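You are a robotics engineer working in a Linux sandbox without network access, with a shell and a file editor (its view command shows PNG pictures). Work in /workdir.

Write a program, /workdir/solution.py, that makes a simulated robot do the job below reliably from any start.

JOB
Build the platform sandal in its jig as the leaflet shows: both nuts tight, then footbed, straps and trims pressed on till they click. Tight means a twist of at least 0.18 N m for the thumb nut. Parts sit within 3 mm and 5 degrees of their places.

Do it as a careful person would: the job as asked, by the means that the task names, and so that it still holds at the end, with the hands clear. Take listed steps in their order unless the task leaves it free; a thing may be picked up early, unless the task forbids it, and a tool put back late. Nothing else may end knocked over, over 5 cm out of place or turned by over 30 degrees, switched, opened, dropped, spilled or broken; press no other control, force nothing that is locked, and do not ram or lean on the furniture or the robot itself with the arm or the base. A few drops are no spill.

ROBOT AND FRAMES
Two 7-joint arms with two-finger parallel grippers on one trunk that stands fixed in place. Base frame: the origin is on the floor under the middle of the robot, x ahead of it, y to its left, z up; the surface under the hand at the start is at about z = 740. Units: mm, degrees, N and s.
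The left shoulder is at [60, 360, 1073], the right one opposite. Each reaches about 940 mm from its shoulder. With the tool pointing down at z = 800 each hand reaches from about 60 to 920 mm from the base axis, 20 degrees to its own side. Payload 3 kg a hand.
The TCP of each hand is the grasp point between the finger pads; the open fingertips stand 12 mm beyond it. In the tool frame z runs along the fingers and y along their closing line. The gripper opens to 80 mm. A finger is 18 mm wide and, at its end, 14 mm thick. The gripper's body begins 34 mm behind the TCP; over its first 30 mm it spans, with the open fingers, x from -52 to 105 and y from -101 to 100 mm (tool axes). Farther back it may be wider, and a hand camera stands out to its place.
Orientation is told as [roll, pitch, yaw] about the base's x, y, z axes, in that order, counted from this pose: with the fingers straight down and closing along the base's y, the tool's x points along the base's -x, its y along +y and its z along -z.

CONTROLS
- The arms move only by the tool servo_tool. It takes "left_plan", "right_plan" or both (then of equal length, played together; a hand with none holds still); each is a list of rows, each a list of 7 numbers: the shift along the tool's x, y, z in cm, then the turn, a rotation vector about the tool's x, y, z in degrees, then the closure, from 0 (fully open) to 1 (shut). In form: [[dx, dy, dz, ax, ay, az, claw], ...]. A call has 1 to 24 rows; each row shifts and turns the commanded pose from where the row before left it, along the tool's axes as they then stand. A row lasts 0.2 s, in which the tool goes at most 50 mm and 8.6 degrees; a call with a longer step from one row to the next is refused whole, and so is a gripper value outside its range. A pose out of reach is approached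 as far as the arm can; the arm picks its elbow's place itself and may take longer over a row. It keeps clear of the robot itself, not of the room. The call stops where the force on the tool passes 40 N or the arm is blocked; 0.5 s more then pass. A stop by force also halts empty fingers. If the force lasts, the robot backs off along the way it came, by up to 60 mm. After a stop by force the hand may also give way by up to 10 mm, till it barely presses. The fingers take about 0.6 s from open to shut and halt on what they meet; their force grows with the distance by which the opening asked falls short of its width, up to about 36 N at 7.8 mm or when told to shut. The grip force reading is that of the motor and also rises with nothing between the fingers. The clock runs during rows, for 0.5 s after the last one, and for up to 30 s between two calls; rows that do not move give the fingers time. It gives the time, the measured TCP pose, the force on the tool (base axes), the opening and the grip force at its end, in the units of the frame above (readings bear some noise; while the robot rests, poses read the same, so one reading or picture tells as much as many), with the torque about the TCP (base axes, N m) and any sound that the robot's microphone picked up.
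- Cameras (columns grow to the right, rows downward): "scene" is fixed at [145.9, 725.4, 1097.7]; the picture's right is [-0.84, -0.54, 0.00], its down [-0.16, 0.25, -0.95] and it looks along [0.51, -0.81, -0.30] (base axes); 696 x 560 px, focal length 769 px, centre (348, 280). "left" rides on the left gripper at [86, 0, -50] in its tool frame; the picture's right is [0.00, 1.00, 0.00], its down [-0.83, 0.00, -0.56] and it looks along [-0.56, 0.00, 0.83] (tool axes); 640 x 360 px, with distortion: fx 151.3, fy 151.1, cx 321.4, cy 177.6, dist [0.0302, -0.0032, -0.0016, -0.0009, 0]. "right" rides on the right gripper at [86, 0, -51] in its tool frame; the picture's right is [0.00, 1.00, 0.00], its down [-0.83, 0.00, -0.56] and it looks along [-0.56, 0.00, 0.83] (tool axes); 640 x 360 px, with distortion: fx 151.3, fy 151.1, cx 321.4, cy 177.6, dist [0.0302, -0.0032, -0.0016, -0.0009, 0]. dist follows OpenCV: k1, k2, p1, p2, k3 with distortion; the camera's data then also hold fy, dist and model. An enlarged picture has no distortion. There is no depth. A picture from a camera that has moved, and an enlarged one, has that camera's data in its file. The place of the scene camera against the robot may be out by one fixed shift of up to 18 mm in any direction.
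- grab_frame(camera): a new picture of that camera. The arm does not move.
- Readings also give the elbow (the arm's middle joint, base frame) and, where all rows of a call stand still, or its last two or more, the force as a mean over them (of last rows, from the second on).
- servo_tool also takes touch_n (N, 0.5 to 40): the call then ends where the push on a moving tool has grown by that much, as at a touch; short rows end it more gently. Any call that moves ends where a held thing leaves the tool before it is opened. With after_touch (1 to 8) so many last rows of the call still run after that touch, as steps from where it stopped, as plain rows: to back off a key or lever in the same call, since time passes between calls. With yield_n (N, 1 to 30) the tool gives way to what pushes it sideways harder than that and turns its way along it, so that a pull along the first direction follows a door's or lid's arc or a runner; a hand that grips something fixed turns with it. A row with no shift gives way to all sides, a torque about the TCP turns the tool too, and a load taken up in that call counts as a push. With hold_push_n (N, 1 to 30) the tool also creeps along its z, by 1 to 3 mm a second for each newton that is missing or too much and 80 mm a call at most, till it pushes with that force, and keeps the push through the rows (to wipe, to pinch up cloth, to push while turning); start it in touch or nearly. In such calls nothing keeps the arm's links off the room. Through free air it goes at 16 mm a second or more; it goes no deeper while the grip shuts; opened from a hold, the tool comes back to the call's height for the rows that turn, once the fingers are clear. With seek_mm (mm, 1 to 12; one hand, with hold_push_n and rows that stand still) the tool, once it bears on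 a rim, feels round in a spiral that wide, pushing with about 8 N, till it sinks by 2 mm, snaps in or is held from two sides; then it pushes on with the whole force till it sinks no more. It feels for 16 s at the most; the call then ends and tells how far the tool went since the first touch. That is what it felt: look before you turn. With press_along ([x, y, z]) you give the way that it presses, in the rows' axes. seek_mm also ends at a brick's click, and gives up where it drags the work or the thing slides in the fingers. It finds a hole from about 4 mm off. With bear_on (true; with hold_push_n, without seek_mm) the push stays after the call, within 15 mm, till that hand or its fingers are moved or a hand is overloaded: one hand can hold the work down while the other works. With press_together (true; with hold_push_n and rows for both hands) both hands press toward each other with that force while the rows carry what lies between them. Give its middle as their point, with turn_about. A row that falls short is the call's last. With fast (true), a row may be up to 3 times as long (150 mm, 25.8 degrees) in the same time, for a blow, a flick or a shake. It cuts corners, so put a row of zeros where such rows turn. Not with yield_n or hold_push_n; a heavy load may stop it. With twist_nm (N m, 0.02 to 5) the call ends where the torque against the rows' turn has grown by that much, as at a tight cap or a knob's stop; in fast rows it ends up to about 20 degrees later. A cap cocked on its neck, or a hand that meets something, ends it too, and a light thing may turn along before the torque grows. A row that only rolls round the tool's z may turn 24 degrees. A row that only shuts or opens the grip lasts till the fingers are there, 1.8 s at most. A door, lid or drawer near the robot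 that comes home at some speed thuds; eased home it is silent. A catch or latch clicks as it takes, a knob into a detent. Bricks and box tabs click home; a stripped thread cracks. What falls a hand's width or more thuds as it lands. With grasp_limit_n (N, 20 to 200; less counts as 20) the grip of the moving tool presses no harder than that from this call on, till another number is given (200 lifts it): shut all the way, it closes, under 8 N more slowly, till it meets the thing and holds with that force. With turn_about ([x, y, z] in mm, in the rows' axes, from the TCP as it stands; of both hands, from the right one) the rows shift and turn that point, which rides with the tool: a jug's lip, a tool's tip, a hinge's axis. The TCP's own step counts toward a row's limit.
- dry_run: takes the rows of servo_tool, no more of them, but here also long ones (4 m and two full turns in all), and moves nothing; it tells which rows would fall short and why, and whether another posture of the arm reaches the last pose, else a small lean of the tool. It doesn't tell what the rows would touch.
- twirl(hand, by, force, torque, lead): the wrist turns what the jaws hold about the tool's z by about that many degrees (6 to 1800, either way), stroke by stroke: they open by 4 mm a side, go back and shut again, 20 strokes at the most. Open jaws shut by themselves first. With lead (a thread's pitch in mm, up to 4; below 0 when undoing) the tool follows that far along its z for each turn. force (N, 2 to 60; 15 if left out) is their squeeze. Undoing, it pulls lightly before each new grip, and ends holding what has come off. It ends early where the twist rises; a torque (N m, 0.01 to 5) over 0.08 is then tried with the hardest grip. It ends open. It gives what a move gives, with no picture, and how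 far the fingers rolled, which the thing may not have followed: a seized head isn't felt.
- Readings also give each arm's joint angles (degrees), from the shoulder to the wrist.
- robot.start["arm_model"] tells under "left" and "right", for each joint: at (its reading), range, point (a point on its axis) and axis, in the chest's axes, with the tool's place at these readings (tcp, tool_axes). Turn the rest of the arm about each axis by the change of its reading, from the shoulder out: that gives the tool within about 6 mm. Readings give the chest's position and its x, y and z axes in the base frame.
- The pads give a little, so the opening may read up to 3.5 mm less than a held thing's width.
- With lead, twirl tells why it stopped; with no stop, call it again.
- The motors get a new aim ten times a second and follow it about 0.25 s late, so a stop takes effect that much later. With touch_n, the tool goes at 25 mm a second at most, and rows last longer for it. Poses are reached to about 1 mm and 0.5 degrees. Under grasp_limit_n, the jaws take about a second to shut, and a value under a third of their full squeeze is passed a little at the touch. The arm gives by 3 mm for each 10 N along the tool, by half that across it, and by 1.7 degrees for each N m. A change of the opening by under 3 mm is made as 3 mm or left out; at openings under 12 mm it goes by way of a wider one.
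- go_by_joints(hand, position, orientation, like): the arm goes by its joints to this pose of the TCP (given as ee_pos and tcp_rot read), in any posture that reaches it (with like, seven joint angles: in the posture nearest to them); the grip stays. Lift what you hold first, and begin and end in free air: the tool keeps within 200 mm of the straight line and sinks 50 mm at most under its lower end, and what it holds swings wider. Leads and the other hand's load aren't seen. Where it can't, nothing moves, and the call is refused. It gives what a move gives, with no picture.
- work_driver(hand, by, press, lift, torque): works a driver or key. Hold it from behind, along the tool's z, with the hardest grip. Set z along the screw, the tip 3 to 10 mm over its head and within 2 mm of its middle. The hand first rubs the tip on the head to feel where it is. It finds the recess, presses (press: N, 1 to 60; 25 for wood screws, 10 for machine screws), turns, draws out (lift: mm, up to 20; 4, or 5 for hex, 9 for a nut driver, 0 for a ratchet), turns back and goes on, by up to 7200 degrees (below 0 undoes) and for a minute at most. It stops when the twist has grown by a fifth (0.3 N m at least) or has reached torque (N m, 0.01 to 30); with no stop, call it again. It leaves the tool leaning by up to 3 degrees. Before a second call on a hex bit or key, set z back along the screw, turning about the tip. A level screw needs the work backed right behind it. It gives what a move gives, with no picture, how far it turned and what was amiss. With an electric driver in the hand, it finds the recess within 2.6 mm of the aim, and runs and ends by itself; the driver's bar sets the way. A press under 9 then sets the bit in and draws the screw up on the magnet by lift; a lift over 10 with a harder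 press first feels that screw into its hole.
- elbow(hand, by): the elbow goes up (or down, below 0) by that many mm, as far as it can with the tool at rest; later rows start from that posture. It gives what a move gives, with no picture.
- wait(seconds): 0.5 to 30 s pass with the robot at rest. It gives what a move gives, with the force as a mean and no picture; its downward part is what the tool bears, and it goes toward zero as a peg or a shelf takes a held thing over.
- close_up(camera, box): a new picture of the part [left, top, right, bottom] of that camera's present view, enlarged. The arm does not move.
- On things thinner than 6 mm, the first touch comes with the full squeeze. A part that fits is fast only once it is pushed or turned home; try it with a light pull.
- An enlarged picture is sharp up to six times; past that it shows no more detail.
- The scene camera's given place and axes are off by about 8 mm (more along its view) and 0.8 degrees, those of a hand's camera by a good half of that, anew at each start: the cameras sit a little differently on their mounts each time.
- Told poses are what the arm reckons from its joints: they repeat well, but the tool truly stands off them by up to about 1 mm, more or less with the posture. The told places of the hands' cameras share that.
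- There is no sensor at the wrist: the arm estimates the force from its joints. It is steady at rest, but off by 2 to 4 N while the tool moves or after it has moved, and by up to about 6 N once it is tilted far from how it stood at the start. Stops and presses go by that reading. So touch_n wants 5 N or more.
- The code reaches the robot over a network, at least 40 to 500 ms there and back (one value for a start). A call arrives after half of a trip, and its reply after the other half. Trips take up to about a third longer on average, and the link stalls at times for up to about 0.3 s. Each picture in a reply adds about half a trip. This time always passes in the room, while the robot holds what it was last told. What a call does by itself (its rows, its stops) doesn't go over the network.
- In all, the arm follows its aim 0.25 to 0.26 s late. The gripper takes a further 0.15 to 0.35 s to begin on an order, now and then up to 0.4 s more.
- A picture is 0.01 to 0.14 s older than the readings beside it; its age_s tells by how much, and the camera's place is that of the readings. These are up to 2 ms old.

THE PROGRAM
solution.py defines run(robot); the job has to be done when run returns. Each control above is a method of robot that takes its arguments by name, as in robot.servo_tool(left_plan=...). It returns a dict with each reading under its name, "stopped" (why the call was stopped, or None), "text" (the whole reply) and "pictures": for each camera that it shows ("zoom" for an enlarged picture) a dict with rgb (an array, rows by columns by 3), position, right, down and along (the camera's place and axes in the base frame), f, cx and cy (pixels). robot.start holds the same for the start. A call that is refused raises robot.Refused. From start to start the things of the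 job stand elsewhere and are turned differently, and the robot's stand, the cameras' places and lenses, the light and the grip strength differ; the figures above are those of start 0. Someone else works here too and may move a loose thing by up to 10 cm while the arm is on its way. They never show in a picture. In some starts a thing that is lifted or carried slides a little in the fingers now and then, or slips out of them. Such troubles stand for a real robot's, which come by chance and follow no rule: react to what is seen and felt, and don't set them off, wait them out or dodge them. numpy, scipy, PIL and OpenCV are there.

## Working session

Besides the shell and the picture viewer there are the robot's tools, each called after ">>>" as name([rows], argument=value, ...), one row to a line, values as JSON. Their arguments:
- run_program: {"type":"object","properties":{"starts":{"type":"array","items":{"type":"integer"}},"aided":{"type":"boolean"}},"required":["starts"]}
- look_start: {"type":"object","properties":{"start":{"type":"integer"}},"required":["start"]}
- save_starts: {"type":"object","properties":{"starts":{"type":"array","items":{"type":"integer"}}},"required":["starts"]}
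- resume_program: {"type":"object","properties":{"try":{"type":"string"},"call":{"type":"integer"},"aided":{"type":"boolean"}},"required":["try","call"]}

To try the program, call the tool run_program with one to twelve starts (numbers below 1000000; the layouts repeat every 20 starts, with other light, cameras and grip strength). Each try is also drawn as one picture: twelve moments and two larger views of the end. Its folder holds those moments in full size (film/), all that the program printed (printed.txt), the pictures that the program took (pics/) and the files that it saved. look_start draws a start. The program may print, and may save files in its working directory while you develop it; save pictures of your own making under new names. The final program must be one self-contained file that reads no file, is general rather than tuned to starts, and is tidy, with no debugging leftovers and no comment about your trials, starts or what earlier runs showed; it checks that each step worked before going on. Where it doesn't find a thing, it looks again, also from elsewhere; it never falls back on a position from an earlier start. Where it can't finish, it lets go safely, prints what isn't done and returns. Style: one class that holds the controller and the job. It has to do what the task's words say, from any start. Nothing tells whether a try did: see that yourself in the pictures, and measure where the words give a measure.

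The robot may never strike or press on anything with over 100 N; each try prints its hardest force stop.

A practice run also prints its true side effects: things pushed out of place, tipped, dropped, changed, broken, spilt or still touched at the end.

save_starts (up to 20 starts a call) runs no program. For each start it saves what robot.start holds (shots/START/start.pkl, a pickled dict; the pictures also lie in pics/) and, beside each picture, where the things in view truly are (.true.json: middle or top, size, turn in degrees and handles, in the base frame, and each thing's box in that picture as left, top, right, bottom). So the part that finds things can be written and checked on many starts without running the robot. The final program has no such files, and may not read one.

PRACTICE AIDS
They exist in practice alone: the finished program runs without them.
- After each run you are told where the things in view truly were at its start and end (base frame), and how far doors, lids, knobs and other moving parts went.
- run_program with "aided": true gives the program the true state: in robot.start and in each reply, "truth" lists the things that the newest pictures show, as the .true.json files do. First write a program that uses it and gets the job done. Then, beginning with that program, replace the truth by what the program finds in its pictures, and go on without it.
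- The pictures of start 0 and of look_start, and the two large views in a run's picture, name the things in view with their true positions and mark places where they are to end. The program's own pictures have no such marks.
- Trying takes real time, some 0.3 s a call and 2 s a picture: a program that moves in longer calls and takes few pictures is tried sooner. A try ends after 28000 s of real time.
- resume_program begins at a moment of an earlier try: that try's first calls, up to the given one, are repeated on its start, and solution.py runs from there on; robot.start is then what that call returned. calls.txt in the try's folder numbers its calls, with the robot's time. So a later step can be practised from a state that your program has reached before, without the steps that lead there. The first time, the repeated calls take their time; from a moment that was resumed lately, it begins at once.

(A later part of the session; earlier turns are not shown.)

```bash
cd /workdir; ls; wc -l src/* dev/*; cat src/a_shapes.py src/b_robot.py
```

```text
__pycache__
dev
last.py
lay.py
mont.py
pics
runs
shots
solution.py
src
start0
   311 src/a_shapes.py
   144 src/b_robot.py
   157 src/c_vision.py
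    70 src/d_find.py
   174 src/e_scan.py
   178 src/f_plan.py
   353 src/g_job.py
     1 dev/all20.sh
    64 dev/base0.py
    14 dev/bias.py
     4 dev/build.sh
     4 dev/cal1.pkl
    19 dev/cal1.py
    23 dev/env.py
    41 dev/exp1.py
    57 dev/fake.py
    45 dev/fitstrap.py
     7 dev/full.py
    17 dev/hb.py
    46 dev/off.py
   772 dev/outline_pts.npy
    12 dev/posture.py
    18 dev/res.py
     8 dev/shp.py
    48 dev/shp2.py
    20 dev/shp3.py
    14 dev/shp4.py
     4 dev/sub.py
     7 dev/t1.py
    23 dev/t2.py
    18 dev/t3.py
    40 dev/t4.py
    16 dev/tr.py
    40 dev/vt.py
    18 dev/why.py
    68 dev/wrap.py
  2855 total
"""Builds the platform sandal of the leaflet with two arms and their hand cameras.

Units are mm, degrees and N.  A pose is a 4 x 4 matrix in the base frame.  A part's own frame has
its origin in the middle of its underside and z up; a sole's x points to its toe.
"""
import itertools
from collections import namedtuple
from types import SimpleNamespace

import cv2
import numpy as np
from scipy import ndimage
from scipy.interpolate import CubicSpline
from scipy.spatial.transform import Rotation

# The kit.
SOLE_HALF = [(-112, 0), (-110.4, 10), (-104.7, 20), (-96, 27.1), (-84, 30.9), (-72, 31), (-54, 29.4),
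             (-30, 28), (-6, 29.7), (12, 32.6), (30, 37), (45, 40.2), (60, 41.1), (78, 39.2),
             (90, 34.7), (102, 24.9), (108.3, 15.5), (112, 0)]
OUTSOLE, LAYER, FOOTBED, NUT = 8.0, 12.0, 16.0, 10.0        # thicknesses
STUDS, STUD_TOP, PITCH = (22.0, -82.0), 78.0, 1.25
TIGHT = 0.28        # N m: a reading that proves a nut tight, with room for the reading's error
STRAPS = {      # where its slots lie, the height to hold it at, and half of its middle line
    "toe strap": SimpleNamespace(slot=60.0, hold=23.5, half=[
        (33.5, 0), (33.5, 8.3), (33, 17.9), (30.4, 29.4), (23.3, 40.3), (11.9, 46.7), (0, 48.3)]),
    "instep strap": SimpleNamespace(slot=-30.0, hold=50.0, half=[
        (21, 0), (21, 7.8), (22.5, 26.1), (25.5, 46.1), (24.9, 60.1), (16, 70.9), (0, 74.5)])}
SOLES = ("outsole", "blue layer", "yellow layer", "footbed")

# The workplace, in the outsole's axes: the board, and boxes for the jig's blocks and what lies beside the board.
BOARD_X, BOARD_Y, BOARD = (-450, 450), (-75, 225), 10.0
FIXTURES = [((-124, -15, 0), (-112, 15, 6)), ((112, -15, 0), (124, 15, 6)),
            ((-92, 32, 0), (-68, 44, 6)), ((-92, -44, 0), (-68, -32, 6)),
            ((44, 41, 0), (68, 53, 6)), ((44, -53, 0), (68, -41, 6)),
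            ((478, -160, -10), (640, 320, 85)), ((-640, -160, -10), (-510, 320, 48))]
SPARE_SPOTS = [(x, y, 0) for x in (215, 300) for y in (-15, 75, 165)] + [(x, -170, -BOARD) for x in (110, 220, 330)]
LEAFLET = ((-212, 247, -10), (212, 382, 260))       # it leans from one corner to the other

# The leaflet's steps: a part, how it is fixed, the x and z of its seat on the outsole, and how far
# above the seat it meets what guides it there.
Step = namedtuple("Step", "kind fixing x z rise")
STEPS = [*(Step(f"{colour} layer", "stack", 0, 8 + 12 * index, 70 - 12 * index)
           for index, colour in enumerate(("blue", "yellow", "blue", "yellow", "blue"))),
         Step("nut", "screw", 22, 68, 10), Step("nut", "screw", -82, 68, 10), Step("footbed", "click", 0, 69, 9),
         Step("toe strap", "click", 60, 75.5, 9), Step("instep strap", "click", -30, 75.5, 9),
         Step("daisy", "click", 60, 127.5, 6), Step("button", "click", -30, 153.5, 6)]

# Colour cues: weights of log red, green and blue that fall from a part to its surroundings.
BLUE, YELLOW, RED, DARK, LIGHT, ANY = np.array([
    (-0.8, 0, 0.8), (0.2, 0.8, -1), (1, -1, 0), (-0.3, -0.3, -0.3), (0.3, 0.3, 0.3), (0, 0, 0)])
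# What a part's middle looks like: for each cue, the values at which the part is ruled out and likely.
COLOURS = {"outsole": [(DARK, 0.3, 0.6)], "blue layer": [(BLUE, 0.2, 0.5)], "yellow layer": [(YELLOW, 0.3, 0.6)],
           "footbed": [(BLUE, 0.3, 0.1), (YELLOW, 0.6, 0.35), (DARK, 0.9, 0.6)],
           **dict.fromkeys(("nut", "button", "daisy"), [(YELLOW, 0.05, 0.3), (RED, 0.7, 0.45)])}
# How a strap can rest (a rotation vector), and after what turn it then looks the same again.
STRAP_RESTS = (((0, 90, 0), 360), ((0, 0, 0), 180), ((95, 0, 0), 360), ((135, 0, 0), 360))

# The robot.  A box is its low and its high corner; those of the palm are in the tool frame.
SIDES = {"left": 1, "right": -1}
PALM = [((-24, -101, -60), (24, 101, -34)), ((-32, -101, -108), (32, 101, -60)), ((-52, -24, -100), (-24, 24, -46)),
        ((32, -10, -108), (90, 10, -65)), ((72, -18, -90), (116, 18, -41)), ((-58, -101, -260), (90, 101, -108))]
WRIST, WRIST_SWEEP, WRIST_RADIUS = 207.0, 140.0, 52.0       # its rounded links sweep a disc behind the tool
TIP = 12.0          # how far the fingers reach beyond the tool's point
GIVE = 0.3          # mm by which the arm gives along the tool for each newton
TABLE = 740.0
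TRIES = 6           # at each step
# Yaw, lean, sway and distance of the views in which a hand's camera is checked.
CALIBRATION_VIEWS = ((170, 22, 0, 280), (175, 40, -15, 180), (130, 5, 18, 200), (85, 25, -20, 170),
                     (45, 5, 15, 250), (-5, 5, -10, 180), (-60, 20, 0, 210))
# The spots over which a hand surveys its half of the board; each new survey takes the next three.
SURVEY_SPOTS = (((290, 70), (50, 70), (200, -140)), ((330, 10), (110, -20), (120, -180)),
                ((380, 110), (150, 130), (300, -120)))

UP = np.array([0.0, 0.0, 1.0])
DOWN = np.diag([-1.0, 1.0, -1.0])
CORNERS = np.array(list(itertools.product((0, 1), repeat=3)))


def turn(vector):
    """The rotation matrix of a rotation vector in degrees."""
    return Rotation.from_rotvec(vector, degrees=True).as_matrix()


def rotvec(matrix):
    return Rotation.from_matrix(matrix[:3, :3]).as_rotvec(degrees=True)


def frame(shift=(0, 0, 0), rotation=(0, 0, 0)):
    """A pose from a position and a rotation vector or matrix."""
    pose = np.eye(4)
    pose[:3, :3] = turn(rotation) if np.ndim(rotation) == 1 else rotation
    pose[:3, 3] = shift
    return pose


def inverse(pose):
    return frame(-pose[:3, :3].T @ pose[:3, 3], pose[:3, :3].T)


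def placed(pose, points):
    return np.asarray(points, float) @ pose[:3, :3].T + pose[:3, 3]


def raised(pose, height):
    return frame(pose[:3, 3] + height * UP, pose[:3, :3])


def backed(tool, distance):
    return frame(tool[:3, 3] - distance * tool[:3, 2], tool[:3, :3])


def apart(a, b):
    """The distance and the angle between two poses."""
    return np.linalg.norm(a[:3, 3] - b[:3, 3]), np.linalg.norm(rotvec(inverse(a) @ b))


def slant(pose):
    """The angle between a pose's z axis and the vertical."""
    return np.degrees(np.arccos(min(abs(pose[2, 2]), 1.0)))


def unit(vectors):
    return vectors / np.maximum(np.linalg.norm(vectors, axis=-1, keepdims=True), 1e-9)


def heading(vector):
    return np.degrees(np.arctan2(vector[1], vector[0]))


def corners(box):
    return np.asarray(box, float)[CORNERS, (0, 1, 2)]


def best_first(options):
    return sorted((option for option in options if np.isfinite(option.cost)), key=lambda option: option.cost)


def hand_boxes(gap):
    """The hand with its fingers `gap` apart."""
    fingers = [np.sort([(-wide, side * gap / 2, back), (wide, side * (gap / 2 + thick), front)], axis=0)
               for side in (1, -1) for wide, thick, back, front in ((9, 14, -10, TIP), (11, 30, -34, -10))]
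    return np.array(fingers + PALM, float)


def spaced(line, step):
    """Evenly spaced points along an open polyline."""
    way = np.r_[0, np.cumsum(np.linalg.norm(np.diff(line, axis=0), axis=1))]
    at = np.linspace(0, way[-1], int(way[-1] / step) + 2)
    return np.column_stack([np.interp(at, way, column) for column in line.T])


def smooth(knots, step, ends="not-a-knot"):
    """Evenly spaced points on the spline through the knots."""
    way = np.r_[0, np.cumsum(np.linalg.norm(np.diff(knots, axis=0), axis=1))]
    return spaced(CubicSpline(way, knots, bc_type=ends)(np.linspace(0, way[-1], 600)), step)


def ring(radius, count=24, x=0.0):
    angle = np.linspace(0, 2 * np.pi, count, endpoint=False)
    return np.column_stack([x + radius * np.cos(angle), radius * np.sin(angle)])


def oblong(x0, x1, y0, y1):
    return np.array([(x0, y0), (x1, y0), (x1, y1), (x0, y1)], float)


def grid(x, y, cell):
    return np.dstack(np.meshgrid(np.arange(*x, cell), np.arange(*y, cell), indexing="ij"))


def at_height(points, z):
    return np.concatenate([points, np.broadcast_to(z, points.shape[:-1])[..., None]], axis=-1)


def prism(outline, low, high, cue, step=2.0, top=None, axes=np.eye(3)):
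    """Samples of the edges of an upright prism over an anticlockwise outline.

    A sample has a point, a tangent, the normals of its two faces and a colour cue.  It shows where
    just one of the faces is in sight; a crease (the upper rim, if `top` gives its cue) shows always.
    """
    ahead = np.roll(outline, -1, axis=0)
    tangents = at_height(unit(ahead - outline), 0)
    walls = np.cross(tangents, UP)
    rows = []
    for a, b, tangent, wall, before in zip(outline, ahead, tangents, walls, np.roll(walls, 1, axis=0)):
        count = max(1, round(np.linalg.norm(b - a) / step))
        for point in a + (b - a) * (np.arange(count)[:, None] + 0.5) / count:
            rows.append([[*point, high], tangent, UP, wall, cue if top is None else top, top is not None])
            if low < high:
                rows.append([[*point, low], tangent, -UP, wall, cue, False])
        for z in np.arange(low + step / 2, high, step):
            rows.append([[*a, z], UP, before, wall, cue, False])
    point, tangent, one, two, cues, crease = (np.array(column) for column in zip(*rows))
    return dict(point=point @ axes, tangent=tangent @ axes, one=one @ axes, two=two @ axes, cue=cues,
                crease=crease)


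def opening(outline, z, cue):
    """The rim of a hole or slot."""
    return prism(outline[::-1], z, z, cue, 1.0, top=cue)


def shape(pieces, cloud, period, **more):
    """A part: its edges, a cloud of points on it, and the turn after which it fits its seat again."""
    edges = {key: np.concatenate([piece[key] for piece in pieces]) for key in pieces[0]}
    box = np.array([cloud.min(axis=0), cloud.max(axis=0)])
    return SimpleNamespace(**edges, cloud=cloud, box=box, middle=box.mean(axis=0), period=period, **more)


def flat_shape(pieces, outline, face, period):
    size = np.abs(outline).max()
    spots = grid((-size, size), (-size, size), 4.0).reshape(-1, 2)
    inside = spots[[cv2.pointPolygonTest(outline.astype(np.float32), spot, False) > 0 for spot in spots]]
    cloud = np.vstack([at_height(inside, face), at_height(outline, face), at_height(outline, 0)])
    return shape(pieces, cloud, period, outline=outline, size=size, face=face, skin=None)


def strap_shape(half):
    """An arch 25 wide (x) and 3 thick, with a tab at each foot and a stud on its crown."""
    half = np.array(half, float)
    line = smooth(np.vstack([half[1:], half[-2:0:-1] * (-1, 1)]), 2.5, ((1, (0, 1)), (1, (0, -1))))
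    normal = unit(np.gradient(line, axis=0))[:, ::-1] * (1, -1)
    axes = np.array([(0, 1, 0), (0, 0, 1), (1, 0, 0)], float)
    outer, inner, crown = line + 1.5 * normal, line - 1.5 * normal, half[-1, 1]
    pieces = [prism(np.vstack([outer, inner[::-1]]), -12.5, 12.5, RED, axes=axes),
              prism(ring(8.3), crown + 3.7, crown + 3.7, -RED, top=-RED)]
    cells = [(np.array([outer[i], outer[i + 1], inner[i + 1], inner[i]]), 12.5) for i in range(len(line) - 1)]
    for foot in (half[0, 0], -half[0, 0]):
        tab = oblong(foot - 1.5, foot + 1.5, 0, half[1, 1])
        pieces.append(prism(tab, -10, 10, RED, 1.0, axes=axes))
        cells.append((tab, 10))
    skin = np.array([np.vstack([at_height(cell, -w), at_height(cell, w)]) @ axes for cell, w in cells])
    outside = spaced(np.vstack([(outer[0, 0], 0), outer, (outer[-1, 0], 0)]), 3.0)
    cloud = np.vstack([at_height(outside, w) @ axes for w in np.linspace(-12.5, 12.5, 5)]
                      + [at_height(inner, w) @ axes for w in (-12.5, 12.5)] + [at_height(ring(3, 6), crown + 9)])
    return shape(pieces, cloud, 180, skin=skin, line=at_height(line, 0) @ axes, normal=at_height(normal, 0) @ axes)


def kit_shapes():
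    half = np.array(SOLE_HALF, float)
    sole = smooth(np.vstack([half * (1, -1), half[-2::-1]]), 3.0, "periodic")[:-1]
    holes = [opening(ring(4.6, 28, x), LAYER, ANY) for x in STUDS]
    slots = [opening(oblong(s.slot - 10.6, s.slot + 10.6, y - 2.4, y + 2.4), FOOTBED, LIGHT)
             for s in STRAPS.values() for y in (s.half[0][0], -s.half[0][0])]
    petal = smooth(np.array([(12, -5), (15.6, -4.4), (18.2, -2.2), (18.9, 0), (18.2, 2.2), (15.6, 4.4), (12, 5)]), 1.5)
    petals = np.vstack([petal[:-1] @ turn([0, 0, angle])[:2, :2].T for angle in range(0, 360, 45)])
    nut, button = ring(13, 12), ring(11)
    return {
        "outsole": flat_shape([prism(sole, 0, OUTSOLE, DARK, 3)], sole, OUTSOLE, 360),
        "blue layer": flat_shape([prism(sole, 0, LAYER, BLUE, 3), *holes], sole, LAYER, 360),
        "yellow layer": flat_shape([prism(sole, 0, LAYER, YELLOW, 3), *holes], sole, LAYER, 360),
        "footbed": flat_shape([prism(sole, 0, FOOTBED, RED, 3, top=ANY), *slots], sole, FOOTBED, 360),
        "nut": flat_shape([prism(nut, 0, NUT, YELLOW, 1, top=ANY), opening(ring(4.3), NUT, LIGHT)], nut, NUT, 30),
        "daisy": flat_shape([prism(petals, 7.9, 12.8, ANY, 1.5, top=ANY), prism(ring(6), 12.8, 15, YELLOW, 1.5)],
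                            petals, 12.8, 45),
        "button": flat_shape([prism(button, 0.5, 10.5, YELLOW, 1.4)], button, 10.5, 15),
        **{kind: strap_shape(strap.half) for kind, strap in STRAPS.items()}}


def grip(point, closing, approach, width, spare=12.0, final=False):
    """A way to hold a part: the tool's pose in the part's frame, and whether it will do for fitting it."""
    rotation = np.column_stack([np.cross(closing, approach), closing, approach])
    return SimpleNamespace(pose=frame(point, rotation), width=width, gap=min(width + spare, 80.0), final=final)


def flat_grips(kind, model):
    """Across a sole's waist or round a small part, with the fingertips just off the ground."""
    sole = kind in SOLES
    lift = {"daisy": 3.5, "footbed": 3.0}.get(kind, 1.7)
    grips = []
    for x, yaw, pitch in itertools.product((-30, -22, -38) if sole else (0,), range(0, 360, 180 if sole else 15),
                                           (0, 15, -15, 24, -24, 36, -36)):
        closing = turn([0, 0, yaw])[:, 1 if sole else 0]
        approach = turn(pitch * closing) @ -UP
        point = (x, 0, lift - TIP * approach[2] + 9 * np.linalg.norm(approach[:2]))
        grips.append(grip(point, closing, approach, *((57, 17) if sole else (2 * model.size, 12)),
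                          final=not pitch and (sole or yaw % model.period == 0)))
    return grips


def strap_grips(kind, model):
    """Across both legs; and, only to move the strap, by its wall or across its band."""
    x, y, _ = np.eye(3)
    grips = []
    for side in (1, -1):
        for angle, way in itertools.product((0, 15, 25, 30, 35, 40, 45, 50, 60, 75, 90, 105, 120), (1, -1)):
            approach = turn(way * angle * y) @ -UP
            grips.append(grip(STRAPS[kind].hold * UP - 5.5 * approach, side * y, approach, 2 * model.box[1, 1],
                              final=angle <= 50))
        for angle in (0, 20, -20, 35, -35):
            walls = [((model.line[:, 2].max() + 3.75) * UP, UP, 10.5)]
            for point, normal in zip(model.line[3:-3:4], model.normal[3:-3:4]):
                grips.append(grip(point, side * x, turn(angle * x) @ -normal, 25))
                walls += [(point, normal, 3)] * int(abs(point[1]) > 17)
            for (point, normal, width), way in itertools.product(walls, (x, -x)):
                approach = turn(angle * normal) @ way
                grips.append(grip(point - 5.5 * approach, side * normal, approach, width, 13))
    return grips


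def drag_grips(model):
    """Both fingertips on top of a sole."""
    grips = []
    for y, side, roll in itertools.product((0, 14, -14), (1, -1), (0, 12, -12, 24, -24)):
        closing = np.array([side, 0.0, 0.0])
        approach = turn(roll * closing) @ -UP
        point = np.array([5, y, model.face + 0.5 + 9 * abs(approach[1])]) - TIP * approach
        grips.append(grip(point, closing, approach, 60))
    return grips


class Trouble(Exception):
    """A step did not work out."""


class SandalBuilder:
    def __init__(self, robot):
        self.robot = robot
        self.state = robot.start
        self.shapes = kit_shapes()
        self.grips = {kind: (strap_grips if kind in STRAPS else flat_grips)(kind, model)
                      for kind, model in self.shapes.items()}
        self.bias = {hand: np.zeros(3) for hand in SIDES}       # brings both arms' readings into one frame
        self.aim = {hand: self.pose(hand) for hand in SIDES}    # the pose that the rows so far add up to
        self.claw = dict.fromkeys(SIDES, 0.0)
        self.load = dict.fromkeys(SIDES)
        self.optics, self.lens, self.shoulder = {}, {}, {}
        for hand in SIDES:
            picture = self.optics[hand] = robot.start["pictures"][hand]
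            axes = Rotation.from_matrix(np.column_stack([picture[key] for key in ("right", "down", "along")]))
            self.lens[hand] = inverse(self.pose(hand)) @ frame(picture["position"], axes.as_matrix())
            self.shoulder[hand] = (np.array(robot.start["arm_model"][hand]["point"][0])
                                   @ np.array(robot.start["chest axes"]) + robot.start["chest position"])
        self.board = self.sandal = None
        self.room = np.zeros((0, 3))
        self.parts = []         # the loose parts
        self.done = 0           # how many of the steps are done
        self.fitter = None      # the hand that has set out for the seat in this step
        self.surveys = 0
        self.clicked = False

    # ---- Moving ----

    def call(self, control, **arguments):
        reply = getattr(self.robot, control)(**arguments)
        if "left_ee_pos" in reply:
            self.state = reply
        self.clicked |= any(sound in str(reply.get("heard")) for sound in ("snap", "click"))
        return reply

    def pose(self, hand):
        rotation = Rotation.from_euler("xyz", self.state[f"{hand}_tcp_rot"], degrees=True)
        return frame(self.state[f"{hand}_ee_pos"] + self.bias[hand], rotation.as_matrix() @ DOWN)

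    def gap(self, hand):
        return self.state[f"{hand}_grip_width"]

    def bearing(self, hand, point):
        return heading(point - self.shoulder[hand])

    def attitude(self, hand, point, yaw, lean=0.0, sway=0.0):
        """A tool rotation: the fingers lean away from the shoulder and sway across that."""
        tilt = turn([0, 0, self.bearing(hand, point)]) @ (sway, -lean, 0)
        return turn(tilt) @ turn([0, 0, yaw]) @ DOWN

    def spelled(self, hand, pose):
        """A pose as position, tilt and a yaw that is counted within the wrist's range."""
        axis = -pose[:3, 2]
        tilt = unit(np.cross(UP, axis)) * np.degrees(np.arccos(np.clip(axis[2], -1, 1)))
        middle = self.bearing(hand, pose[:3, 3]) - 45 * SIDES[hand]
        yaw = heading(turn(-tilt) @ -pose[:3, 0])
        return np.r_[pose[:3, 3], tilt[:2], middle + (yaw - middle + 180) % 360 - 180]

    def between(self, hand, start, goal, stride=45.0, swing=8.0):
        """The poses, a row apart, that lead from one pose to another."""
        a, b = self.spelled(hand, start), self.spelled(hand, goal)
        turning = np.linalg.norm(b[3:5] - a[3:5]) + abs(b[5] - a[5])
        count = int(max(np.linalg.norm(b[:3] - a[:3]) / stride, turning / swing)) + 1
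        return [frame(x[:3], turn([*x[3:5], 0]) @ turn([0, 0, x[5]]) @ DOWN)
                for x in np.linspace(a, b, count + 1)[1:]]

    def through(self, hand, goals, start=None, **pace):
        poses = [self.aim[hand] if start is None else start]
        for goal in goals:
            if max(apart(poses[-1], goal)) > 0.01:
                poses += self.between(hand, poses[-1], goal, **pace)
        return poses[1:] or poses

    def rows(self, hand, poses):
        steps = [inverse(a) @ b for a, b in zip([self.aim[hand], *poses], poses)]
        return [[*(step[:3, 3] / 10).tolist(), *rotvec(step).tolist(), self.claw[hand]] for step in steps]

    def play(self, hand, poses, **options):
        """Takes the tool through the poses; tells why it stopped, if it did."""
        for first in range(0, len(poses), 24):
            batch = poses[first:first + 24]
            stopped = self.call("servo_tool", **{f"{hand}_plan": self.rows(hand, batch)}, **options)["stopped"]
            self.aim[hand] = batch[-1]
            if stopped:
                self.aim[hand] = self.pose(hand)
                return stopped
        return None

    def push(self, hand, poses, force, **options):
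        """Goes through the poses while pressing straight down; afterwards the aim lies under the tool."""
        stopped = self.play(hand, poses, hold_push_n=force, press_along=(-self.aim[hand][2, :3]).tolist(), **options)
        if not stopped:
            give = GIVE * (1 + self.aim[hand][2, 2] ** 2) / 2 * self.state[f"{hand}_ft_force"][2]
            self.aim[hand] = raised(self.aim[hand], self.pose(hand)[2, 3] - give - self.aim[hand][2, 3])
        return stopped

    def ease(self, hand):
        """Stops pressing."""
        self.play(hand, self.through(hand, [raised(self.aim[hand], self.pose(hand)[2, 3] - self.aim[hand][2, 3])]))

    def seek(self, hand):
        """Feels round for the place at which the held part sinks in; tells whether it found one."""
        return "sank" in (self.push(hand, [self.aim[hand]] * 4, 8, seek_mm=3) or "")

    def move(self, hand, *goals, **pace):
        """A move through free air, at whose end the reckoned aim is checked against the reading."""
        stopped = self.play(hand, self.through(hand, goals, **pace))
        error = inverse(self.aim[hand]) @ self.pose(hand)
        distance, angle = apart(self.aim[hand], self.pose(hand))
        share = 1.0 if distance > 1.5 or angle > 0.8 else 0.3
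        self.aim[hand] = self.aim[hand] @ frame(share * error[:3, 3], share * rotvec(error))
        if stopped or distance > 10:
            raise Trouble(f"the {hand} arm did not get through ({stopped or 'out of reach'})")

    def feel(self, hand, goal, force, stride=5.0):
        """A slow move that ends at a touch; tells whether there was one."""
        return bool(self.play(hand, self.through(hand, [goal], stride=stride), touch_n=force))

    def set_gap(self, hand, gap):
        self.claw[hand] = float(np.clip(1 - gap / 80, 0, 1))
        self.play(hand, [self.aim[hand]])

    def strain(self, hand, pose):
        """How near a pose is to the end of the arm's reach or the wrist's range; beyond 1 it is past it."""
        axis = pose[:3, 2]
        wrist = pose[:3, 3] - WRIST * axis - self.shoulder[hand]
        along = wrist @ axis
        stretch = np.hypot(np.linalg.norm(wrist - along * axis) - 88, along)
        twist = self.spelled(hand, pose)[5] - self.bearing(hand, pose[:3, 3]) + 45 * SIDES[hand]
        return max(abs(stretch - 513) / 195, abs(twist) / 152)

    def can_follow(self, hand, goals):
        """Asks the robot whether the arm gets through these poses."""
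        poses = self.through(hand, goals, stride=1000, swing=70)
        try:
            reply = self.call("dry_run", **{f"{hand}_plan": self.rows(hand, poses)})
        except self.robot.Refused:
            return False
        return f"{hand} hand would fall short" not in reply
```

```bash
cd /workdir; cat src/f_plan.py
```

```text
    # ---- Keeping clear ----

    def level(self):
        return TABLE + BOARD if self.board is None else self.board[2, 3]

    def ground(self, points, overhang=0.0):
        """The height of the board or the table under the points."""
        if self.board is None:
            return np.full(points.shape[:-1], self.level())
        local = (points[..., :2] - self.board[:2, 3]) @ self.board[:2, :2]
        low, high = np.transpose([BOARD_X, BOARD_Y])
        return self.level() - BOARD * (np.maximum(low - local, local - high).max(axis=-1) > overhang)

    def cloud(self, kind, pose):
        return placed(pose, self.shapes[kind].cloud)

    def seat(self, step, yaw=0):
        return self.sandal @ frame((step.x, 0, step.z), (0, 0, yaw))

    def sandal_solids(self, steps=None):
        """Clouds of the sandal's parts, as it stands or after so many steps."""
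        if self.sandal is None:
            return []
        studs = [np.vstack([at_height(ring(4, 8, x), z) for z in np.linspace(OUTSOLE, STUD_TOP, 15)]) for x in STUDS]
        return ([placed(self.sandal, stud) for stud in studs] + [self.cloud("outsole", self.sandal)]
                + [self.cloud(step.kind, self.seat(step)) for step in STEPS[:steps or self.done]])

    def obstacles(self, but=None):
        return np.vstack([self.room, *self.sandal_solids(),
                          *(self.cloud(part.kind, part.pose) for part in self.parts if part is not but)])

    @staticmethod
    def distance(pose, boxes, cloud, most=30.0):
        """How far the cloud's points keep from boxes in the pose's frame, up to `most`."""
        local = placed(inverse(pose), cloud)
        near = (local > boxes[:, 0].min(axis=0) - most) & (local < boxes[:, 1].max(axis=0) + most)
        local = local[near.all(axis=1)].T
        outside = np.maximum(boxes[:, 0, :, None] - local, local - boxes[:, 1, :, None])
        return outside.max(axis=1).min(initial=most)

    def clearance(self, tool, gap, cloud, load=None):
        """The room round a hand and its load; that over the ground, which is well known, counts more."""
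        boxes = hand_boxes(gap)
        x, y, z = placed(inverse(tool), cloud[cloud[:, 2] > self.level() + 30]).T
        wrist = np.hypot(np.maximum(np.hypot(x, y) - WRIST_SWEEP, 0), z + WRIST).min(initial=np.inf)
        room = min(self.distance(tool, boxes, cloud), wrist - WRIST_RADIUS)
        points = placed(tool, boxes[:, CORNERS, (0, 1, 2)].reshape(-1, 3))
        if load:
            room = min(room, self.distance(tool @ load.pose, self.shapes[load.kind].box[None], cloud))
            points = np.vstack([points, self.cloud(load.kind, tool @ load.pose)])
        return min(room, 4 * (points[:, 2] - self.ground(points)).min())

    def effort(self, hand, tool, gap, cloud):
        """How awkward it is to bring the hand to this pose and away again; infinite if it can't be done."""
        if tool[2, 2] > -0.57:
            return np.inf
        strain = max(self.strain(hand, pose) for pose in (tool, backed(tool, 100), raised(tool, 110)))
        room = 12.0
        for pose in (tool, *(backed(tool, d) for d in (15, 35, 65, 100)), *(raised(tool, h) for h in (20, 50, 100))):
            if strain > 1 or room < 1.5:
                return np.inf
            room = min(room, self.clearance(pose, gap, cloud))
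        return 10 / max(room, 0.1) + strain ** 4 + slant(tool) / 40

    def travel(self, hand, goal):
        """Goes to the goal over whatever is in the way, and no higher than need be."""
        start, cloud = self.aim[hand], self.obstacles()

        def room(pose):
            return self.clearance(pose, 80 * (1 - self.claw[hand]), cloud, self.load[hand])

        needed = min(15.0, room(start), room(goal)) - 0.5
        for height in min(start[2, 3], goal[2, 3]) + np.arange(0, 300, 25):
            up, over = (raised(pose, max(height - pose[2, 3], 0)) for pose in (start, goal))
            if all(room(pose) > needed for pose in self.through(hand, [over], up, stride=15)):
                break
        self.move(hand, up, over, goal)

    def park(self, hand):
        spot = frame(self.shoulder[hand] + (440, 60 * SIDES[hand], -50), DOWN)
        if apart(self.aim[hand], spot)[0] > 10:
            self.travel(hand, spot)

    def make_way(self, hand):
        self.park("right" if hand == "left" else "left")

    def look_from(self, hand, point, distance, attitudes):
        """Takes the camera to look at a point, in the first of the attitudes that the arm can take."""
        self.make_way(hand)
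        for attitude in attitudes:
            pose = self.viewpoint(hand, point, distance, self.attitude(hand, point, *attitude))
            if (self.strain(hand, pose) < 1 and self.clearance(pose, 80, self.obstacles()) > 10
                    and self.can_follow(hand, [pose])):
                return self.travel(hand, pose)
        raise Trouble(f"the {hand} camera can't get a view")

    # ---- Choosing how to take a part ----

    def holds(self, pose, grips, cloud):
        """The easiest ways for each hand to take a part where it lies."""
        found = []
        for hand in SIDES:
            rated = [SimpleNamespace(hand=hand, grip=grip, cost=self.effort(hand, pose @ grip.pose, grip.gap, cloud))
                     for grip in grips]
            found += best_first(rated)[:12]
        return found

    def plans(self, holds, seats, cloud):
        """The ways, best first, of taking a part with one of the holds and putting it on one of the seats."""
        return best_first([
            SimpleNamespace(hand=hold.hand, grip=hold.grip, seat=seat,
                            cost=hold.cost + self.effort(hold.hand, seat @ hold.grip.pose, hold.grip.gap, cloud))
            for hold in holds for seat in seats])

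    def direct_plans(self, part, pose):
        """Ways of taking a part, if it lay so, straight to the next seat for its kind."""
        step = next(step for step in STEPS[self.done:] if step.kind == part.kind)
        seats = [self.seat(step, yaw) for yaw in range(0, 360, self.shapes[step.kind].period)]
        others = self.obstacles(but=part)
        grips = [grip for grip in self.grips[part.kind] if grip.final]
        return self.plans(self.holds(pose, grips, np.vstack([others, self.cloud(part.kind, pose)])), seats, others)

    def spare_seats(self, part):
        """For each free spot, the nearest on the board first, the poses in which a part could lie there."""
        box = self.shapes[part.kind].box[None]
        tilts = [(0, 90, 0), (0, -90, 0), (0, 0, 0)] if part.kind in STRAPS else [(0, 0, 0)]
        rests = [frame(rotation=(0, 0, yaw)) @ self.resting(part.kind, turn(tilt))
                 for tilt in tilts for yaw in range(0, 360, 90 if part.kind in SOLES else 30)]
        others = self.obstacles(but=part)
        keep_off = [(others[others[:, 2] > self.level()], 40)]
        keep_off += [(self.cloud(sole.kind, sole.pose), 100) for sole in self.parts if sole.kind in SOLES and sole is not part]
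        spots = [self.board @ frame((side * x, y, z)) for side in (1, -1) for x, y, z in SPARE_SPOTS]
        for spot in sorted(spots, key=lambda spot: (-round(spot[2, 3]), apart(spot, part.pose)[0])):
            yield [spot @ rest for rest in rests
                   if all(self.distance(spot @ rest, box, cloud, room) >= room for cloud, room in keep_off)]

    def plans_aside(self, part):
        """Ways of moving a part to a spot from which it can go straight to its seat."""
        others = self.obstacles(but=part)
        holds = self.holds(part.pose, self.grips[part.kind], self.obstacles())
        for spares in self.spare_seats(part) if holds else ():
            plans, found = self.plans(holds, spares, others), []
            for spare in spares:
                ways = [plan for plan in plans if plan.seat is spare][:2]
                onward = ways and self.direct_plans(part, spare)
                for plan in ways if onward else ():
                    plan.cost += onward[0].cost
                    found.append(plan)
            yield from best_first(found)[:4]

    def drag_plans(self, part):
        """Ways of drawing a sole toward the middle of the board."""
        others = self.obstacles(but=part)
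        inward = -np.sign((inverse(self.board) @ part.pose)[0, 3]) * self.board[:3, 0]
        holds = self.holds(part.pose, drag_grips(self.shapes[part.kind]), others)
        for length in (90, 60, 30):
            seat = frame(length * inward) @ part.pose
            if self.distance(seat, self.shapes[part.kind].box[None], others[others[:, 2] > self.level()]) > 5:
                yield from self.plans(holds, [seat], others)[:4]

    def blockers(self, part):
        """The loose parts that stand in the way of a hand that would take this one."""
        grips = self.grips[part.kind] + (drag_grips(self.shapes[part.kind]) if part.kind in SOLES else [])
        for hold in best_first(self.holds(part.pose, grips, np.vstack([self.room, *self.sandal_solids()]))):
            tools = [backed(part.pose @ hold.grip.pose, distance) for distance in (0, 35)]
            for other in [other for other in self.parts if other is not part]:
                if min(self.clearance(tool, hold.grip.gap, self.cloud(other.kind, other.pose)) for tool in tools) < 3:
                    yield other

    def first_sound(self, part, plans):
        """The first of the plans that the arm says it can follow."""
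        for plan in itertools.islice(plans, 12):
            self.make_way(plan.hand)
            pick, place = part.pose @ plan.grip.pose, plan.seat @ plan.grip.pose
            if self.can_follow(plan.hand, [backed(pick, 100), pick, raised(pick, 100), raised(place, 110), place]):
                return plan
        return None
```

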